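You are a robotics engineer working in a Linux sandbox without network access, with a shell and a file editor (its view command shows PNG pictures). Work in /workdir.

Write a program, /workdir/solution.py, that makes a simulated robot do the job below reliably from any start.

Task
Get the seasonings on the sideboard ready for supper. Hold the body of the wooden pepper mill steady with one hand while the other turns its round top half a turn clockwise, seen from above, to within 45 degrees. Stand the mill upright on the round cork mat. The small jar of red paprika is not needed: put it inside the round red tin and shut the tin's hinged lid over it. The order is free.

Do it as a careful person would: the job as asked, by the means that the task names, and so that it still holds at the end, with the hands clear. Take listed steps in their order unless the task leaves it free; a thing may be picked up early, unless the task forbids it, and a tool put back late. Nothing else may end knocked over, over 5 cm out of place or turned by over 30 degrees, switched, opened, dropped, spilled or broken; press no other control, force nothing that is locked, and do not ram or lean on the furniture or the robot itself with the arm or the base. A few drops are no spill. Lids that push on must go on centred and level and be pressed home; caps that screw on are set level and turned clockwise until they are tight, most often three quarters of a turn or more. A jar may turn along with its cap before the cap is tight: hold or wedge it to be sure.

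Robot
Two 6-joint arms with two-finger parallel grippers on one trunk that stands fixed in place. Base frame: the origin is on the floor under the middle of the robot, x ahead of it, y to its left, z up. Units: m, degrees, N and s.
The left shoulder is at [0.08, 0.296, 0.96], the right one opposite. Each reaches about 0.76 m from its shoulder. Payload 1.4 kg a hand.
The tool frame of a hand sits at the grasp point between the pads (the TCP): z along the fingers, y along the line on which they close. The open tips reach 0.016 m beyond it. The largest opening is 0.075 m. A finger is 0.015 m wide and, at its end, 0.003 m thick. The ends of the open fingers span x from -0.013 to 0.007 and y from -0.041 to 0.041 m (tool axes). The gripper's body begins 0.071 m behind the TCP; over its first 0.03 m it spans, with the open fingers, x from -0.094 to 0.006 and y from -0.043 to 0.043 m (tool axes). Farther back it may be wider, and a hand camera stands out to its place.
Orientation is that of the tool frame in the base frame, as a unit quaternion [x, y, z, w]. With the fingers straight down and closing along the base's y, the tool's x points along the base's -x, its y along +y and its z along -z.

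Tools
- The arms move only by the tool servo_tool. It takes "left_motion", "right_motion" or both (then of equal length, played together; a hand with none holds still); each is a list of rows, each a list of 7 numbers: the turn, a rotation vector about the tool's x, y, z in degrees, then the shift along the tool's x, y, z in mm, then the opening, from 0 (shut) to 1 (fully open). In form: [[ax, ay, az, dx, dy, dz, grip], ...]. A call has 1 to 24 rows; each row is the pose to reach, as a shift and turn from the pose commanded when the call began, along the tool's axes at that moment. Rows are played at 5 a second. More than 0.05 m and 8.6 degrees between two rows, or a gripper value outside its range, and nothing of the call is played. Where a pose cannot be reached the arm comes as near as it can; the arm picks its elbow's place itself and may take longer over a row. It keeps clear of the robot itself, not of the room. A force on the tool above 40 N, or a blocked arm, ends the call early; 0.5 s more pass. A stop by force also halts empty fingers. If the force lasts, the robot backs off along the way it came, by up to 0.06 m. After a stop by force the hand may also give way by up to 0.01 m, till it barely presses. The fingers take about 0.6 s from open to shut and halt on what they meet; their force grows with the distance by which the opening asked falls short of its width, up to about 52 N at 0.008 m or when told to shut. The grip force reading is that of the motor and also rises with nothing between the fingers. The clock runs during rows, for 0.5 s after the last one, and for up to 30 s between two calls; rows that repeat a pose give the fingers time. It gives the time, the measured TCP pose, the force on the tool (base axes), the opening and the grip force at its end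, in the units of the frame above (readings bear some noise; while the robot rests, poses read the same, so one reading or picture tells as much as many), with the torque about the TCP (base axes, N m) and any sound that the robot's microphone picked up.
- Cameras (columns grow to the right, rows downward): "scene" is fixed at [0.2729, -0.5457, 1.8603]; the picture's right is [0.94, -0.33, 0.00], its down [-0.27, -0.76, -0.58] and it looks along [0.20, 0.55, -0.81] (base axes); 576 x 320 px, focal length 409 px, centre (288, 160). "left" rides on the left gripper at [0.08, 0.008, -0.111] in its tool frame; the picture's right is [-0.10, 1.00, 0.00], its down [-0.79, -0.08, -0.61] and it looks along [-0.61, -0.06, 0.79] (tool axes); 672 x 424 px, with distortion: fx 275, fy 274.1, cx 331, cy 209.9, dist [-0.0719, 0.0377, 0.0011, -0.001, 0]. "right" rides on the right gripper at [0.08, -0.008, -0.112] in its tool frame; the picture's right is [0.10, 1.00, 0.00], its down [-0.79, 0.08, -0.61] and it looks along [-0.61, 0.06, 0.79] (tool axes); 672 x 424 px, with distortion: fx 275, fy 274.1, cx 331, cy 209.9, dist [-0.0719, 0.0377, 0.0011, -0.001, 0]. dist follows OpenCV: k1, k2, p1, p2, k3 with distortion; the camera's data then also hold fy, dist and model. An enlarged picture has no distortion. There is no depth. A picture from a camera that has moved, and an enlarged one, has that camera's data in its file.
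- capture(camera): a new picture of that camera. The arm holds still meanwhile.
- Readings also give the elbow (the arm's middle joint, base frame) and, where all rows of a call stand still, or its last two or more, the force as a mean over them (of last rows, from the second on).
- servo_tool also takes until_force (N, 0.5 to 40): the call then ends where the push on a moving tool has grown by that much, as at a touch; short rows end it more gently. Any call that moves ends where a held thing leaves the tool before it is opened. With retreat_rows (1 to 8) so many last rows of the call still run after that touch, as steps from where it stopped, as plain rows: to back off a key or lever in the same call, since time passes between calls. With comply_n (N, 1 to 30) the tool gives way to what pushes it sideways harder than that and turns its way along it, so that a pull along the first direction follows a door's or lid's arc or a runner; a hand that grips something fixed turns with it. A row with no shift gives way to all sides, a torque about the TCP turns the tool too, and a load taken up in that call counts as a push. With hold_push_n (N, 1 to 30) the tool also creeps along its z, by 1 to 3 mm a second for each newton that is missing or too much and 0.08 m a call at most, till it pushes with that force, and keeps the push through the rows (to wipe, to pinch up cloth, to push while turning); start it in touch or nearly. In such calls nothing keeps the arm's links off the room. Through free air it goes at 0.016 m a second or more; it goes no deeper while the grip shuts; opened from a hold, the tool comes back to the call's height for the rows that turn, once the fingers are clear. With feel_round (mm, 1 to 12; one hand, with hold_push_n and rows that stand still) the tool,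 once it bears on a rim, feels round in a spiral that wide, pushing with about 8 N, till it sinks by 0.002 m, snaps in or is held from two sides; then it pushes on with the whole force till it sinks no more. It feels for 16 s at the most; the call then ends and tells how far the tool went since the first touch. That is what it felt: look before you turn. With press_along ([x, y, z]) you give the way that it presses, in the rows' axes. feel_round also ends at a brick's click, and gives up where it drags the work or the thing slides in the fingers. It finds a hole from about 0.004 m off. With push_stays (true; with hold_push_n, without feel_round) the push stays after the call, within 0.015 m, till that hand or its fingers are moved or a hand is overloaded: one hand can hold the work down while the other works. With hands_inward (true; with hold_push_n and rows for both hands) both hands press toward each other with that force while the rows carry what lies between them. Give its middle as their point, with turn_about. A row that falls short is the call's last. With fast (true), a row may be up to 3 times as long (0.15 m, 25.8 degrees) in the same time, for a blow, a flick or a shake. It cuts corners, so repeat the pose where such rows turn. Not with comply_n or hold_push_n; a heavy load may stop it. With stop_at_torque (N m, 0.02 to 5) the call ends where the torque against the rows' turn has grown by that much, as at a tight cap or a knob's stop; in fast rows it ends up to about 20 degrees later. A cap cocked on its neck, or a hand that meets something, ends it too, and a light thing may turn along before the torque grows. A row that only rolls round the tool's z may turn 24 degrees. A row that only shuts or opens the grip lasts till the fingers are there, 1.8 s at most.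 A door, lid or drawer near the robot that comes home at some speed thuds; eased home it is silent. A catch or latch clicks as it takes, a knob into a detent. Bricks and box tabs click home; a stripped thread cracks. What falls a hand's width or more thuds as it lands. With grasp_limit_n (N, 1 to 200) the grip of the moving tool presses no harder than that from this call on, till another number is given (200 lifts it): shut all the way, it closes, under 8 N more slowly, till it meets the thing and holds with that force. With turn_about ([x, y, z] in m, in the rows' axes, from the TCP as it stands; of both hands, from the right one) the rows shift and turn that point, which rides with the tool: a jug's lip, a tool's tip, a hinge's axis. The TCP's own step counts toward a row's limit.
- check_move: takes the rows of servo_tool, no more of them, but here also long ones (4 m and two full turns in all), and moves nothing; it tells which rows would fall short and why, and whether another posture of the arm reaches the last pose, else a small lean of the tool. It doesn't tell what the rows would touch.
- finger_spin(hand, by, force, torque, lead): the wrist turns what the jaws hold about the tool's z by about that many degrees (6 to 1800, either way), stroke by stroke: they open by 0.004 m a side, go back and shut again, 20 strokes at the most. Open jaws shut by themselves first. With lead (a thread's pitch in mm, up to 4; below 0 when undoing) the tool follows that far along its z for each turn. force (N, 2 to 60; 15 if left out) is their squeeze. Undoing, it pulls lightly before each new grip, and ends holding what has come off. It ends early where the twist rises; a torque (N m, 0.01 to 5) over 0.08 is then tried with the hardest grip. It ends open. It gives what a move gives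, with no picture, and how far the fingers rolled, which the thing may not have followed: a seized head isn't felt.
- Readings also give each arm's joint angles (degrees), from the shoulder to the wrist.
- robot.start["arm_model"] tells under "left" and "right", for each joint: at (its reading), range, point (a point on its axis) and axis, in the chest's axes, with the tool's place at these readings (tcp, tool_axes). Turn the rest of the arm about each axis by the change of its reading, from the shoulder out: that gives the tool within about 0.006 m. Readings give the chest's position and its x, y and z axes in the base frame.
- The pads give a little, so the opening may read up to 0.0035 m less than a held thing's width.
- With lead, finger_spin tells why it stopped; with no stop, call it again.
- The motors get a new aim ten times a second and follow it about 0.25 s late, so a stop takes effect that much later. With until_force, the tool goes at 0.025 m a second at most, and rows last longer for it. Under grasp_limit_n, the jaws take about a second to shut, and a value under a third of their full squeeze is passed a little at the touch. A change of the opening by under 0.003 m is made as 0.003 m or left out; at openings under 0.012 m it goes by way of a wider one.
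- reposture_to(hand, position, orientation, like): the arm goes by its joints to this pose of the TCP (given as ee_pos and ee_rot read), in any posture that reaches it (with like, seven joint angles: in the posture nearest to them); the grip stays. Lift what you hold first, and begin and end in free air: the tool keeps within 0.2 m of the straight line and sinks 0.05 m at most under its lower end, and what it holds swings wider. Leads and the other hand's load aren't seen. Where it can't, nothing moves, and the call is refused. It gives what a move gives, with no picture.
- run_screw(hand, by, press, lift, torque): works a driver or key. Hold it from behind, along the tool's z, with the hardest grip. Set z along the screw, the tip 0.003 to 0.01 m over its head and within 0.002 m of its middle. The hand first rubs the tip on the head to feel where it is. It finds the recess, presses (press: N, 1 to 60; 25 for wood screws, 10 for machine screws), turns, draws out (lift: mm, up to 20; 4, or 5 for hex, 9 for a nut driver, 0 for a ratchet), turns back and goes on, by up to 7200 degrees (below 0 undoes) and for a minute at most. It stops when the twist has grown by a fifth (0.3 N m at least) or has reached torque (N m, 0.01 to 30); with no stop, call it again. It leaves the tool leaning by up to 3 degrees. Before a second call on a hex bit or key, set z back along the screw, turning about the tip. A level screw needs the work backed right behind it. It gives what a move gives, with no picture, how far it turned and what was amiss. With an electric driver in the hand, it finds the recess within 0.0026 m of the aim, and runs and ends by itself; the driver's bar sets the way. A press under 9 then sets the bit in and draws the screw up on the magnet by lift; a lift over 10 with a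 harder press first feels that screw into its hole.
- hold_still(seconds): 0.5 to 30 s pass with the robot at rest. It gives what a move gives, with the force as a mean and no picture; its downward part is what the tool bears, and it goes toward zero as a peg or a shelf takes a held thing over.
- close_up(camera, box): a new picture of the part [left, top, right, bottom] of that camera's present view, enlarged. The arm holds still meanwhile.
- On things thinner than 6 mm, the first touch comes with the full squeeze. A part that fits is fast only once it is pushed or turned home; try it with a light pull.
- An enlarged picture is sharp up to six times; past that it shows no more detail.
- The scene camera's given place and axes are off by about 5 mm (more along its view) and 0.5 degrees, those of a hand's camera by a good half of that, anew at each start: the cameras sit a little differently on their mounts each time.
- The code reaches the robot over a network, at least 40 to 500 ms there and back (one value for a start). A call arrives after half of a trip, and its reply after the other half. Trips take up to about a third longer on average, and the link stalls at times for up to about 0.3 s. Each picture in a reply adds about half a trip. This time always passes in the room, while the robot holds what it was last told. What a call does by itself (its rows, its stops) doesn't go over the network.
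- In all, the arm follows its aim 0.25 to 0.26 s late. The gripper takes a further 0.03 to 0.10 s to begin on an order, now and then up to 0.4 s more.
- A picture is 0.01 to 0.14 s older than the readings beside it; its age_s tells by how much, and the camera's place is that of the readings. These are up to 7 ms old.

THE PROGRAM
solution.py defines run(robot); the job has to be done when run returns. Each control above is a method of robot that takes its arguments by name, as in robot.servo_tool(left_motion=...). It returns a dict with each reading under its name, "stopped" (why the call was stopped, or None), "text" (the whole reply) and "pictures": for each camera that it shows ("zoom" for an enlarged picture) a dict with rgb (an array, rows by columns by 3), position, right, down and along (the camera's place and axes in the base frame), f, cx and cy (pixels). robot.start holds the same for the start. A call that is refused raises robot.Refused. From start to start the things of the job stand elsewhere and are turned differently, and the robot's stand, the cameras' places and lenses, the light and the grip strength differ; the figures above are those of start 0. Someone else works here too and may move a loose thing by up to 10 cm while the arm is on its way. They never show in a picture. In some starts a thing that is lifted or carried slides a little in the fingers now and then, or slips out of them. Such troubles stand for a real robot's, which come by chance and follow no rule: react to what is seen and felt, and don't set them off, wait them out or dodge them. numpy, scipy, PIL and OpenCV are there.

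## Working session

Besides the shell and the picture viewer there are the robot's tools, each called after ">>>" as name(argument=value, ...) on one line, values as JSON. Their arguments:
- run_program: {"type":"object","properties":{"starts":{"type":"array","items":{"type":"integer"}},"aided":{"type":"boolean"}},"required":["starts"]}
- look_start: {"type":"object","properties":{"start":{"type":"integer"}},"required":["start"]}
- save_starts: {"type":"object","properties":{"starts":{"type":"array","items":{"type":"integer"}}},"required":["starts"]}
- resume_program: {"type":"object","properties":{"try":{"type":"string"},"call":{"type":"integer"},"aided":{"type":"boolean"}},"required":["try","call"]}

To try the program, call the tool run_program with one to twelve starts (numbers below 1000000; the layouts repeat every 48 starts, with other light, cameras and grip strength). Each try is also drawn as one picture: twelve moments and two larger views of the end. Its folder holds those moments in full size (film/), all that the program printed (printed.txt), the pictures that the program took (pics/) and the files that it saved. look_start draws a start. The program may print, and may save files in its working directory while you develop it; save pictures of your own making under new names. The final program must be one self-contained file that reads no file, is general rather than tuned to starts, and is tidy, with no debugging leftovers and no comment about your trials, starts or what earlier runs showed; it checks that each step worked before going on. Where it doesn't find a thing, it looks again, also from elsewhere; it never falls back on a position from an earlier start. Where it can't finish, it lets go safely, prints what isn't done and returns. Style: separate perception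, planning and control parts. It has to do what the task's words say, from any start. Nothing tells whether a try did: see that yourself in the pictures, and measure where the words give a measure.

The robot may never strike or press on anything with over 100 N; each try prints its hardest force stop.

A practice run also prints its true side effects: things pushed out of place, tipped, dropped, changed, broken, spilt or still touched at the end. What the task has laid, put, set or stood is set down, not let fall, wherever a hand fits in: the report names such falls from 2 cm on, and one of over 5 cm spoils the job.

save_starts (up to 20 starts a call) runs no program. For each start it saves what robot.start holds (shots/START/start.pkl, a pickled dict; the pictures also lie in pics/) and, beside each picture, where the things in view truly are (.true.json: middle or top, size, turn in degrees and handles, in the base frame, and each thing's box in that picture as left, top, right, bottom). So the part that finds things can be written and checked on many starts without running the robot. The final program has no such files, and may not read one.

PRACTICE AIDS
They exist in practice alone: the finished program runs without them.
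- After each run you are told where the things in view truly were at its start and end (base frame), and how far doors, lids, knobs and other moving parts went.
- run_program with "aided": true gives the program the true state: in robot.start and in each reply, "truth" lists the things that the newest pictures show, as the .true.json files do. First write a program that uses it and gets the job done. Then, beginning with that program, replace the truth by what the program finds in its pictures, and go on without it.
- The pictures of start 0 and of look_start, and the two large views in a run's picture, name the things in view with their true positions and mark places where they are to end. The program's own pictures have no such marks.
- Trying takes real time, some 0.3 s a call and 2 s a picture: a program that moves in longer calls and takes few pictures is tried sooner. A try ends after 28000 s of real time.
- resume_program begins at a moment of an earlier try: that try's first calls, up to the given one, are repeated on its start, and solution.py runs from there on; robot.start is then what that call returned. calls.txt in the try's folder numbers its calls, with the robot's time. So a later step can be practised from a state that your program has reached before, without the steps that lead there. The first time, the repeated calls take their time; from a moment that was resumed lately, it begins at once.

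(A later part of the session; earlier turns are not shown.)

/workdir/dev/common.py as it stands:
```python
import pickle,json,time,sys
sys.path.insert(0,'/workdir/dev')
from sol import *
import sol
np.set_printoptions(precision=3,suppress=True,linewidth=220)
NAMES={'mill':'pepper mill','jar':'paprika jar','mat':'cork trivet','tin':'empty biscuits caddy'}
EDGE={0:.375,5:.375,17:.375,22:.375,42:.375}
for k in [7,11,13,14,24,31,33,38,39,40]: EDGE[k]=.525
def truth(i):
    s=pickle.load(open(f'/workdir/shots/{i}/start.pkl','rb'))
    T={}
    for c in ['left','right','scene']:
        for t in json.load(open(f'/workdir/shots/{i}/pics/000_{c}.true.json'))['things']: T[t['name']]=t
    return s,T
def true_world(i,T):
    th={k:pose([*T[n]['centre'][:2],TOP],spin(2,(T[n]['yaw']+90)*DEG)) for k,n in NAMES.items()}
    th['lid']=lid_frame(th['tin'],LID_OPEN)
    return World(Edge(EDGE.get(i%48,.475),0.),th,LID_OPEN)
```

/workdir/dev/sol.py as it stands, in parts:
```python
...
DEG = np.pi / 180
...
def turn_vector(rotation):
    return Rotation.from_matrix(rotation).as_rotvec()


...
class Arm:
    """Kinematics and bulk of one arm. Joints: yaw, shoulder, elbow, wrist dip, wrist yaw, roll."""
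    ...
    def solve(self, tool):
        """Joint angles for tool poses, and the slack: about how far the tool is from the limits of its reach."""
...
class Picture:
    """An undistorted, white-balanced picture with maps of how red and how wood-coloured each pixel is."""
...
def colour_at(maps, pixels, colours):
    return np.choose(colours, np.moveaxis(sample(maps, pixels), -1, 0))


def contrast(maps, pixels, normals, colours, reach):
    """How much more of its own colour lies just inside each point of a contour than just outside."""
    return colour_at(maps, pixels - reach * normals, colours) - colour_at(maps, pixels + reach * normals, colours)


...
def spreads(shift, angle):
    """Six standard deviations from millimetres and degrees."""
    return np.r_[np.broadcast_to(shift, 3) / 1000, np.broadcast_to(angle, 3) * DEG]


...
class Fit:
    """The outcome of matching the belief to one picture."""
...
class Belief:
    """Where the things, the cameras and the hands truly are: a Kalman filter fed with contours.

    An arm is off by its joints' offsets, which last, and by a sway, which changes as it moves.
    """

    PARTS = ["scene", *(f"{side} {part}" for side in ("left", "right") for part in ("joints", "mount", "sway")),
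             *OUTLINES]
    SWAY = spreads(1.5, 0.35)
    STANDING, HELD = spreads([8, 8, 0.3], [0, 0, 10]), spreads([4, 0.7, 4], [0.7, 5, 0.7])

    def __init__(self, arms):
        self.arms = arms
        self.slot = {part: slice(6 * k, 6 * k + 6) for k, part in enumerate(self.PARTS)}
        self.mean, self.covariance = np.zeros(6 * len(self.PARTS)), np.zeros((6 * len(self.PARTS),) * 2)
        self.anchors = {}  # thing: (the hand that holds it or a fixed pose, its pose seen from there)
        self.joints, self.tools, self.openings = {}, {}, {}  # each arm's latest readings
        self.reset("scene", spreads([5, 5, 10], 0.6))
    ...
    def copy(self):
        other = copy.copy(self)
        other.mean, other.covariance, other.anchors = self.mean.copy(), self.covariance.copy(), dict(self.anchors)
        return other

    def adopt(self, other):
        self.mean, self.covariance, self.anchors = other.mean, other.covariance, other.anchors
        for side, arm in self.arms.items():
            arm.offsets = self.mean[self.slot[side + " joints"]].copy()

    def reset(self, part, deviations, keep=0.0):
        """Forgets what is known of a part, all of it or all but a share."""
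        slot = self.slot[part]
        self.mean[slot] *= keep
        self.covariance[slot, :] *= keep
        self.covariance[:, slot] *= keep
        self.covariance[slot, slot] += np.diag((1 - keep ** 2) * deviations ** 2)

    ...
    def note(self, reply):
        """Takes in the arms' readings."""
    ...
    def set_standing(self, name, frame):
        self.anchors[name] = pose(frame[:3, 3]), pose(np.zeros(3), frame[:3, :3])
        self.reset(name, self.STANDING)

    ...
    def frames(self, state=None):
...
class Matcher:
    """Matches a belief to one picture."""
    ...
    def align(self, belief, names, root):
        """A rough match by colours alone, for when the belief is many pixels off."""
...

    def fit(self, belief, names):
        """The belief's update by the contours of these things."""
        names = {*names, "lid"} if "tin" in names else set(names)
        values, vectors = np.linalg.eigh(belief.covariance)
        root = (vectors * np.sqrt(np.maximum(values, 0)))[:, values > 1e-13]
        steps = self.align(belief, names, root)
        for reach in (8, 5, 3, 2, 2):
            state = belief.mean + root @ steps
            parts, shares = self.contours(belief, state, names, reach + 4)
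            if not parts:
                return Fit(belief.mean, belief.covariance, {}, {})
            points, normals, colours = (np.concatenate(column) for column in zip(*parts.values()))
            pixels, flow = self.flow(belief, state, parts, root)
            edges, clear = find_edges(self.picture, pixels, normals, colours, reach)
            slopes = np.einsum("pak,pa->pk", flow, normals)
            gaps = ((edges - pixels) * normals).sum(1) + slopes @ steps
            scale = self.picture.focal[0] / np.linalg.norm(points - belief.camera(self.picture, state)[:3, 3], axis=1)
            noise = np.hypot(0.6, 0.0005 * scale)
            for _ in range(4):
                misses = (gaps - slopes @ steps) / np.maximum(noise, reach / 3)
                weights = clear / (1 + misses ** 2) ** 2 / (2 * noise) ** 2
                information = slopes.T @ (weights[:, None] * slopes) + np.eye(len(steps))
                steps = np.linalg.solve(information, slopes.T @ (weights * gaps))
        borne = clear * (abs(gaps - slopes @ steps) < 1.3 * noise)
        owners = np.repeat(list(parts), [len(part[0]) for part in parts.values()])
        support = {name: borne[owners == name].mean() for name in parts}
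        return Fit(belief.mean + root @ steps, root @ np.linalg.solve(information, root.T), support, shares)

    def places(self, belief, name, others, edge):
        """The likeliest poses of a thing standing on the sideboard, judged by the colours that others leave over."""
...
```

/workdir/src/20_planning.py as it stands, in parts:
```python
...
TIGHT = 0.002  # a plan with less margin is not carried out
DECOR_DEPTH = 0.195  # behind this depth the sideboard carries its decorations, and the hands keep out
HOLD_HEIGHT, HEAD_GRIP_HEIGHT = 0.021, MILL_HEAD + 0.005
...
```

View /workdir/dev/v.png

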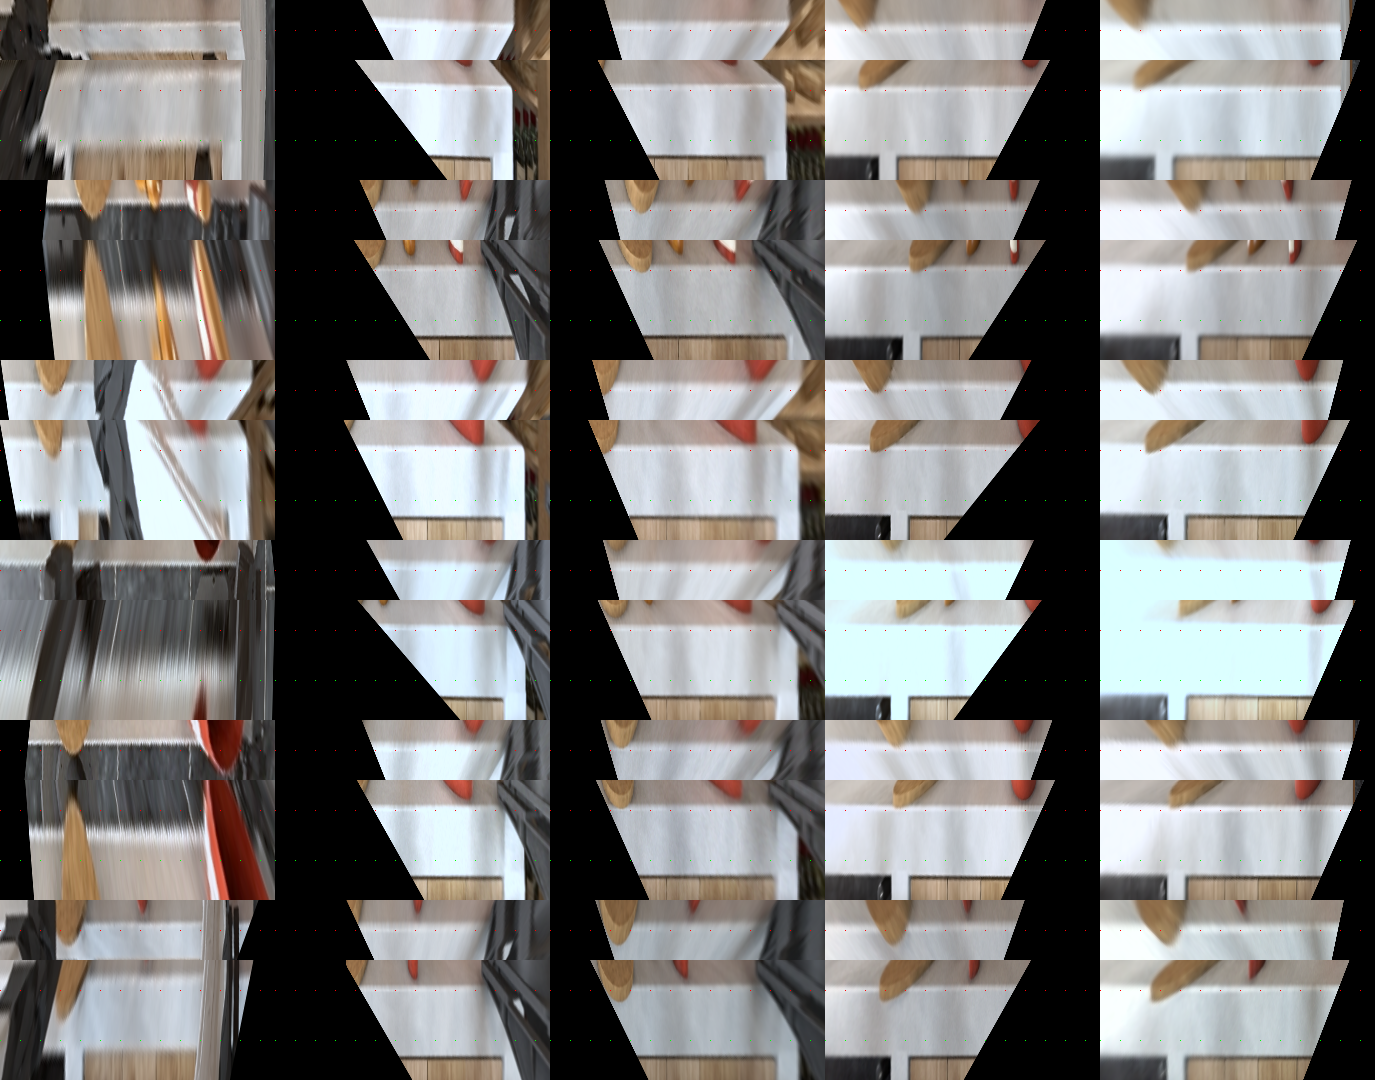

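```bash
cd /workdir; sed -i 's/\.375/.38/g; s/\.525/.53/; s/\.475/.48/' dev/common.py; sed -i 's/^DECOR_DEPTH = 0.195/DECOR_DEPTH = 0.19/' src/20_planning.py
python - <<'E'
p=open('/workdir/src/10_perception.py').read()
p=p.replace('''        support = {name: borne[owners == name].mean() for name in parts}
        return Fit(belief.mean + root @ steps, root @ np.linalg.solve(information, root.T), support, shares)
''','''        stark = contrast(self.picture.colours, pixels, normals, colours, np.maximum(2.5, 0.003 * scale)[:, None])
        inner = colour_at(self.picture.colours, pixels - np.maximum(2.5, 0.003 * scale)[:, None] * normals, colours)
        support = {name: borne[owners == name].mean() for name in parts}
        f = Fit(belief.mean + root @ steps, root @ np.linalg.solve(information, root.T), support, shares)
        f.stark = {name: stark[owners == name].mean() for name in parts}
        f.inner = {name: inner[owners == name].mean() for name in parts}
        f.chi = steps @ steps
        return f
''')
p=p.replace("def fit(self, belief, names):","def fit(self, belief, names, rough=True):").replace("steps = self.align(belief, names, root)","steps = self.align(belief, names, root) if rough else np.zeros(root.shape[1])")
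p=p.replace("STANDING, HELD = spreads([8, 8, 0.3], [0, 0, 10])","STANDING, HELD = spreads([30, 30, 0.3], [0, 0, 15])")
open('/workdir/src/10_perception.py','w').write(p)
E
cat src/*.py > dev/sol.py; cd dev; cat > p3.py <<'E'
from common import *
import glob
out=[]
def cases():
    for i in range(48):
        s,_=truth(i); yield i,s,[('scene',s,s['pictures']['scene'])]
    for r in sorted(glob.glob('/workdir/runs/0*/rec.pkl'))[3:]:
        s,_,rec=pickle.load(open(r,'rb')); yield int(r.split('start')[1].split('/')[0]),s,[('scene',s,s['pictures']['scene'])]+rec
for k,(i,s,rec) in enumerate(cases()):
    if k%2!=int(sys.argv[1]): continue
    _,T=truth(i%48); w=true_world(i,T)
    arms={n:Arm(n,s) for n in('left','right')}; b=Belief(arms); b.note(s)
    for n in NAMES: b.set_standing(n,w.things[n]); b.reset(n,spreads(.4,[0,0,.5]))
    for j,(c,o,p) in enumerate(rec):
        b.note(o); pic=Picture(c,p); m=Matcher(pic,b,None); f=m.fit(b,NAMES); t=b.copy(); t.mean,t.covariance=f.mean,f.covariance; b.adopt(t)
        kind=c if c!='scene' else 'zoom' if j else 'scene'
        for n in NAMES:
            if n in f.support: out.append((i,kind,n,'known',0,1,f.support[n],f.visible[n],f.stark[n],f.inner[n],f.chi,f.support.get('lid',0),f.visible.get('lid',0),f.stark.get('lid',0)))
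        order=['tin','mat','mill','jar']
        for q,n in enumerate(order):
            b2=b.copy()
            for x in order[q:]: del b2.anchors[x]
            for sc,fr in m.places(b2,n,order[:q],None)[:3]:
                t=b2.copy(); t.set_standing(n,fr); f=m.fit(t,[n],False); t.mean=f.mean; F=t.frames()[n]
                e=np.linalg.norm(F[:2,3]-w.things[n][:2,3])*1e3+(n=='tin')*abs(turn_vector(F[:3,:3]@w.things['tin'][:3,:3].T)[2])/DEG
                if n in f.support: out.append((i,kind,n,'found',e,sc,f.support[n],f.visible[n],f.stark[n],f.inner[n],f.chi,f.support.get('lid',0),f.visible.get('lid',0),f.stark.get('lid',0)))
pickle.dump(out,open(f'p3_{sys.argv[1]}.pkl','wb'))
E
export OMP_NUM_THREADS=1 OPENBLAS_NUM_THREADS=1; time (python p3.py 0 & python p3.py 1; wait)
cat > p4.py <<'E'
import pickle,numpy as np,cv2
D=pickle.load(open('p3_0.pkl','rb'))+pickle.load(open('p3_1.pkl','rb'))
rows=[]
for xa,ya in [(6,8),(7,8)]:
  row=[]
  for n in ['tin','mat','mill','jar']:
    im=np.full((400,400,3),255,np.uint8); cv2.putText(im,n,(5,15),0,.5,(0,0,0))
    for g in range(0,400,40): im[g,:]=im[:,g]=220
    for d in D:
        if d[2]!=n: continue
        col=(255,150,0) if d[3]=='known' else (0,160,0) if d[4]<12 else (0,0,255)
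        cv2.circle(im,(int(d[xa]*399),int(399-d[ya]*399)),3,col,-1 if d[1]=='scene' else 1)
    row.append(im)
  rows.append(np.hstack(row))
cv2.imwrite('v.png',np.vstack(rows))
E
python p4.py
```

```text
Traceback (most recent call last):
  File "/workdir/dev/p3.py", line 9, in <module>
    for k,(i,s,rec) in enumerate(cases()):
                       ~~~~~~~~~^^^^^^^^^
  File "/workdir/dev/p3.py", line 8, in cases
    s,_,rec=pickle.load(open(r,'rb')); yield int(r.split('start')[1].split('/')[0]),s,[('scene',s,s['pictures']['scene'])]+rec
    ^^^^^^^
ValueError: not enough values to unpack (expected 3, got 2)
Traceback (most recent call last):
  File "/workdir/dev/p3.py", line 9, in <module>
    for k,(i,s,rec) in enumerate(cases()):
                       ~~~~~~~~~^^^^^^^^^
  File "/workdir/dev/p3.py", line 8, in cases
    s,_,rec=pickle.load(open(r,'rb')); yield int(r.split('start')[1].split('/')[0]),s,[('scene',s,s['pictures']['scene'])]+rec
    ^^^^^^^
ValueError: not enough values to unpack (expected 3, got 2)

real	1m51.114s
user	3m34.965s
sys	0m0.971s
Traceback (most recent call last):
  File "/workdir/dev/p4.py", line 2, in <module>
    D=pickle.load(open('p3_0.pkl','rb'))+pickle.load(open('p3_1.pkl','rb'))
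                  ~~~~^^^^^^^^^^^^^^^^^
FileNotFoundError: [Errno 2] No such file or directory: 'p3_0.pkl'
```

View /workdir/dev/v.png

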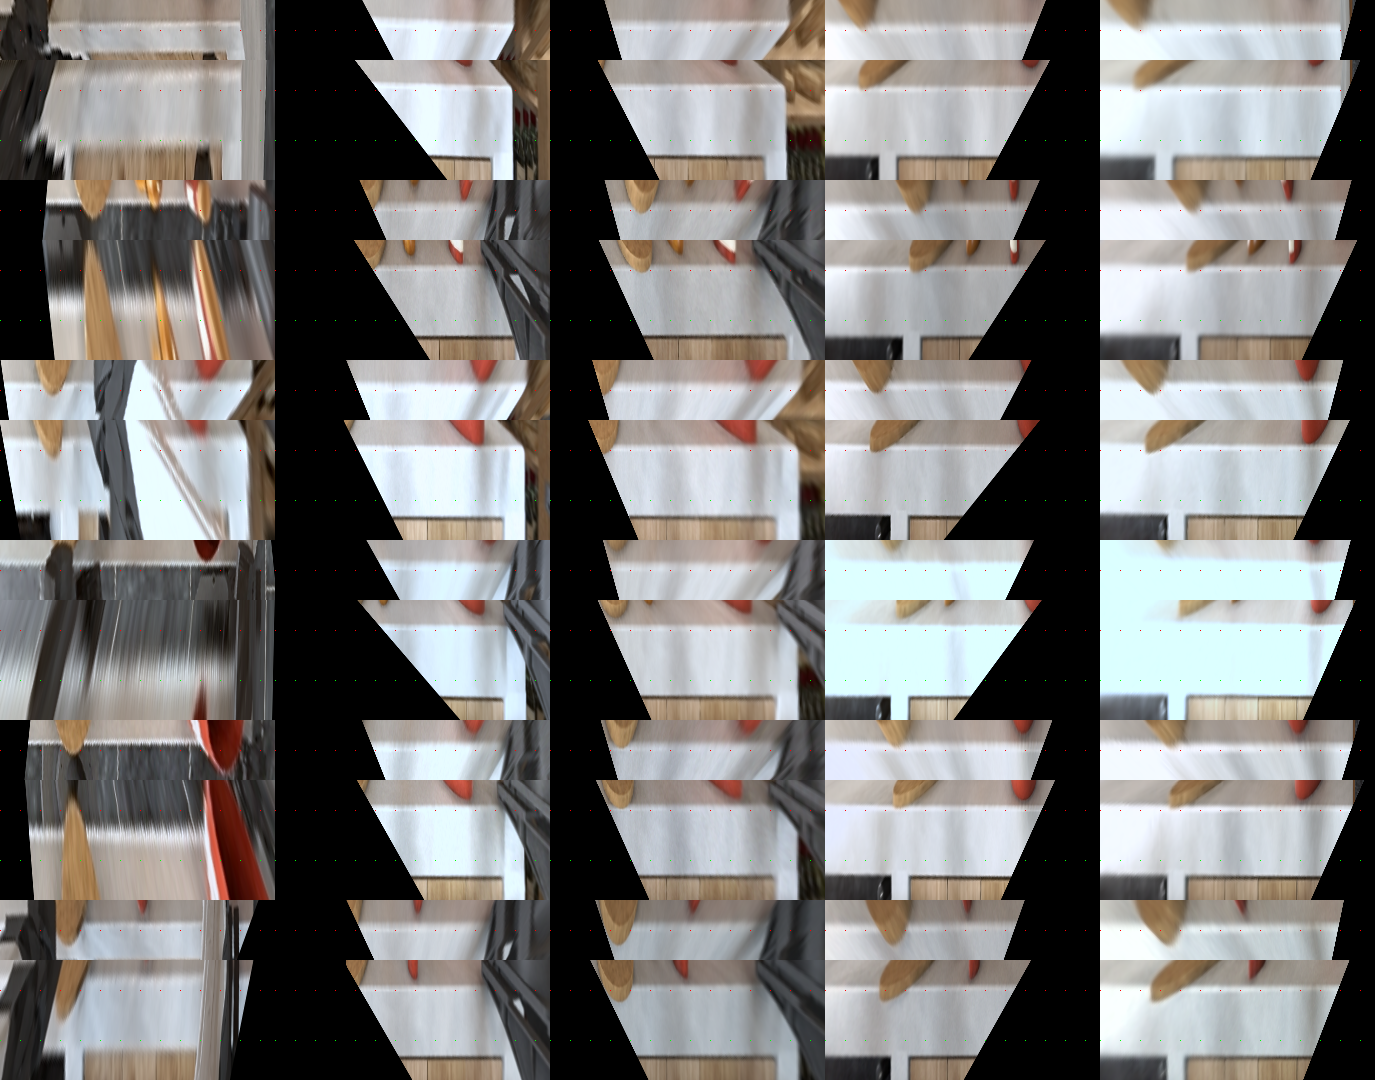

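```bash
cd /workdir/dev; sed -i "s#sorted(glob.glob('/workdir/runs/0\*/rec.pkl'))\[3:\]#sorted(glob.glob('/workdir/runs/009*/rec.pkl')+glob.glob('/workdir/runs/010*/rec.pkl'))#" p3.py; export OMP_NUM_THREADS=1 OPENBLAS_NUM_THREADS=1; time (python p3.py 0 & python p3.py 1; wait); python p4.py && echo ok
```

```text
ok
real	3m32.077s
user	6m32.194s
sys	0m3.970s
```

View /workdir/dev/v.png

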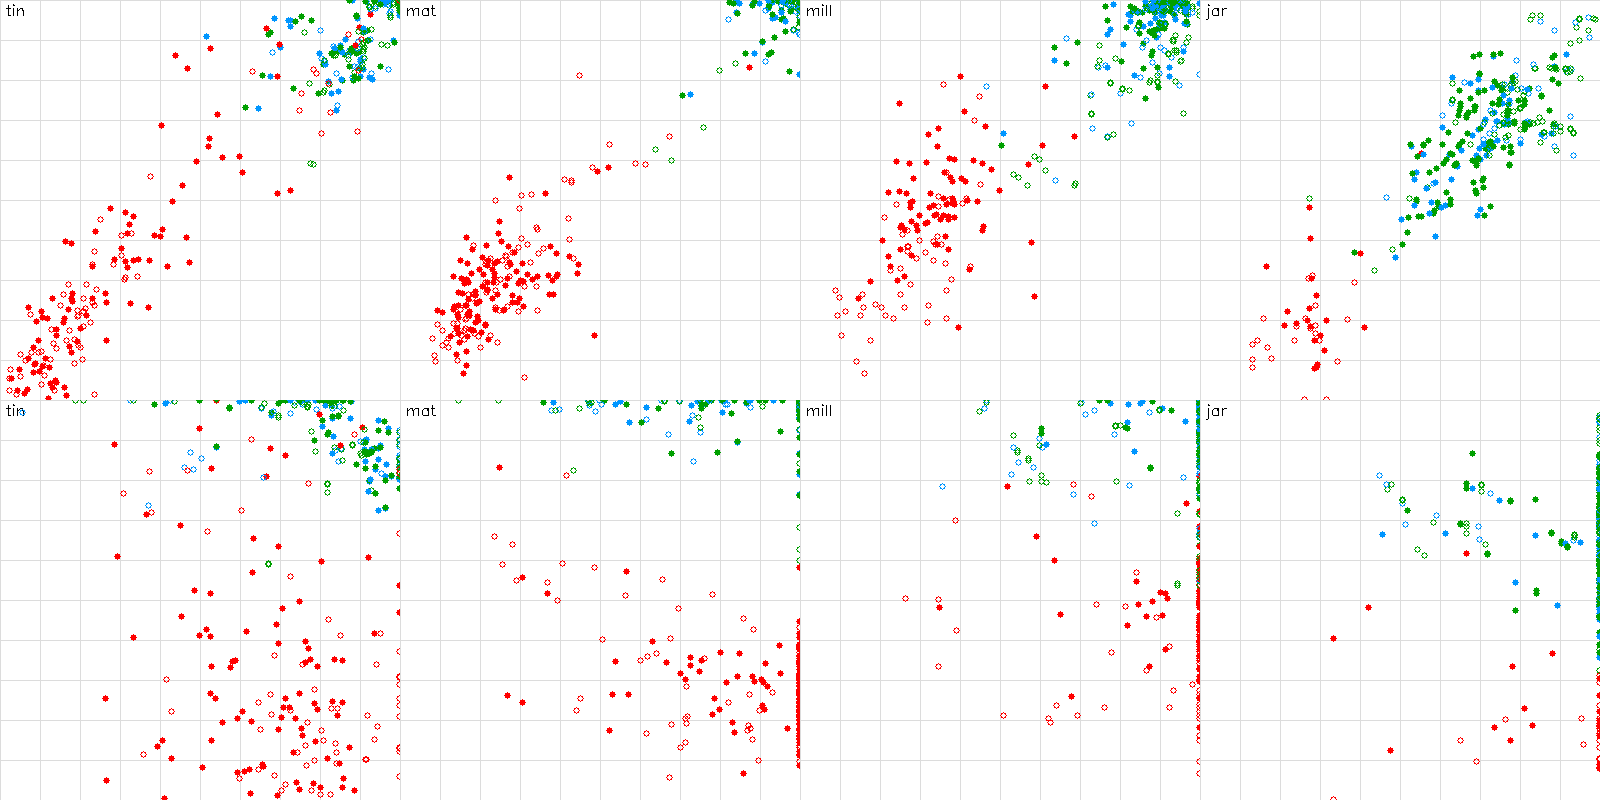

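```bash
cd /workdir/dev; cat > p5.py <<'E'
import pickle,numpy as np
D=pickle.load(open('p3_0.pkl','rb'))+pickle.load(open('p3_1.pkl','rb'))
f=lambda d:' '.join(str(x) if isinstance(x,str) else '%.2f'%x if abs(x)<3 else '%d'%x for x in d)
print('i kind name how err merit sup vis stark inner chi lsup lvis lstark')
for d in D:
    if d[3]=='found' and d[4]>=12 and d[6]>.5 and d[8]>.35 and d[7]>.35: print('FALSE',f(d))
print(max(d[10] for d in D if d[3]=='known'))
E
python p5.py
```

```text
i kind name how err merit sup vis stark inner chi lsup lvis lstark
FALSE 4 scene tin found 399 0.45 0.55 0.37 0.71 0.98 0.06 0.09 0.56 0.23
FALSE 4 scene mill found 782 0.44 0.57 1.00 0.59 0.91 0.24 0.00 0.00 0.00
FALSE 4 scene mill found 751 0.42 0.61 1.00 0.63 0.91 0.03 0.00 0.00 0.00
FALSE 10 scene tin found 55 0.34 0.56 0.92 0.60 0.80 0.17 0.12 1.00 0.16
FALSE 26 scene tin found 15 0.32 0.90 0.91 0.93 1.00 2.04 0.43 1.00 0.48
FALSE 30 scene jar found 14 0.24 0.55 0.67 0.62 0.86 0.33 0.00 0.00 0.00
FALSE 34 scene mat found 922 0.46 0.52 1.00 0.58 0.82 0.44 0.00 0.00 0.00
FALSE 34 scene mill found 643 0.43 0.50 1.00 0.52 0.89 0.01 0.00 0.00 0.00
FALSE 38 scene tin found 404 0.44 0.61 0.63 0.57 0.83 0.08 0.08 1.00 0.17
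FALSE 42 scene tin found 16 0.32 0.93 0.80 0.96 1.00 3 0.28 1.00 0.39
FALSE 33 left tin found 176 0.26 0.63 0.38 0.82 0.82 0.01 0.11 0.69 0.01
FALSE 59 left mat found 807 0.22 0.59 0.41 0.59 0.95 0.01 0.00 0.00 0.00
FALSE 59 left tin found 38 0.61 0.81 1.00 0.67 0.90 0.04 0.45 0.98 0.77
FALSE 74 right tin found 169 0.18 0.75 0.60 0.72 1.00 2.04 0.16 0.80 0.25
FALSE 83 scene tin found 169 0.59 0.73 0.49 0.52 0.52 0.31 0.38 1.00 0.68
FALSE 83 scene tin found 240 0.32 0.69 0.67 0.81 0.86 0.01 0.10 1.00 0.08
FALSE 83 zoom tin found 168 0.62 0.90 0.52 0.67 0.67 0.26 0.22 1.00 0.37
FALSE 83 zoom tin found 86 0.14 0.83 0.38 0.72 0.72 0.02 0.00 0.00 0.00
FALSE 1.00 scene mill found 719 0.43 0.58 1.00 0.39 0.80 0.36 0.00 0.00 0.00
FALSE 3 scene tin found 506 0.37 0.52 0.64 0.65 0.98 0.02 0.14 1.00 0.09
FALSE 13 scene mill found 697 0.48 0.69 0.59 0.66 0.87 0.07 0.00 0.00 0.00
FALSE 15 scene tin found 436 0.45 0.53 0.68 0.88 1.00 0.04 0.06 1.00 0.09
FALSE 25 scene tin found 502 0.28 0.52 0.70 0.63 1.00 0.17 0.11 1.00 0.07
FALSE 35 scene tin found 173 0.49 0.70 0.53 0.52 0.52 0.28 0.26 1.00 0.31
FALSE 35 scene tin found 248 0.31 0.67 0.50 0.93 0.94 0.01 0.10 0.87 0.05
FALSE 39 scene mill found 542 0.49 0.62 0.52 0.78 1.00 0.27 0.00 0.00 0.00
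FALSE 48 right tin found 85 0.50 0.82 0.77 0.79 0.79 0.27 0.07 0.76 0.11
FALSE 70 zoom tin found 30 0.22 0.90 0.47 0.82 0.82 0.02 0.18 0.10 0.08
FALSE 78 scene tin found 29 0.29 0.89 0.85 0.89 1.00 1.59 0.18 1.00 0.22
FALSE 78 zoom tin found 37 0.29 1.00 0.54 1.00 1.00 0.06 0.00 0.13 0.00
FALSE 78 left tin found 91 0.45 0.87 0.89 0.91 1.00 0.07 0.35 0.19 0.41
FALSE 78 left tin found 119 0.47 0.79 1.00 0.82 1.00 0.10 0.61 0.34 0.59
FALSE 78 left tin found 119 0.24 0.79 1.00 0.83 1.00 2.15 0.61 0.34 0.59
FALSE 78 right tin found 39 0.21 0.91 0.63 0.90 0.90 2.67 0.32 0.76 0.37
27.008814755117264
```

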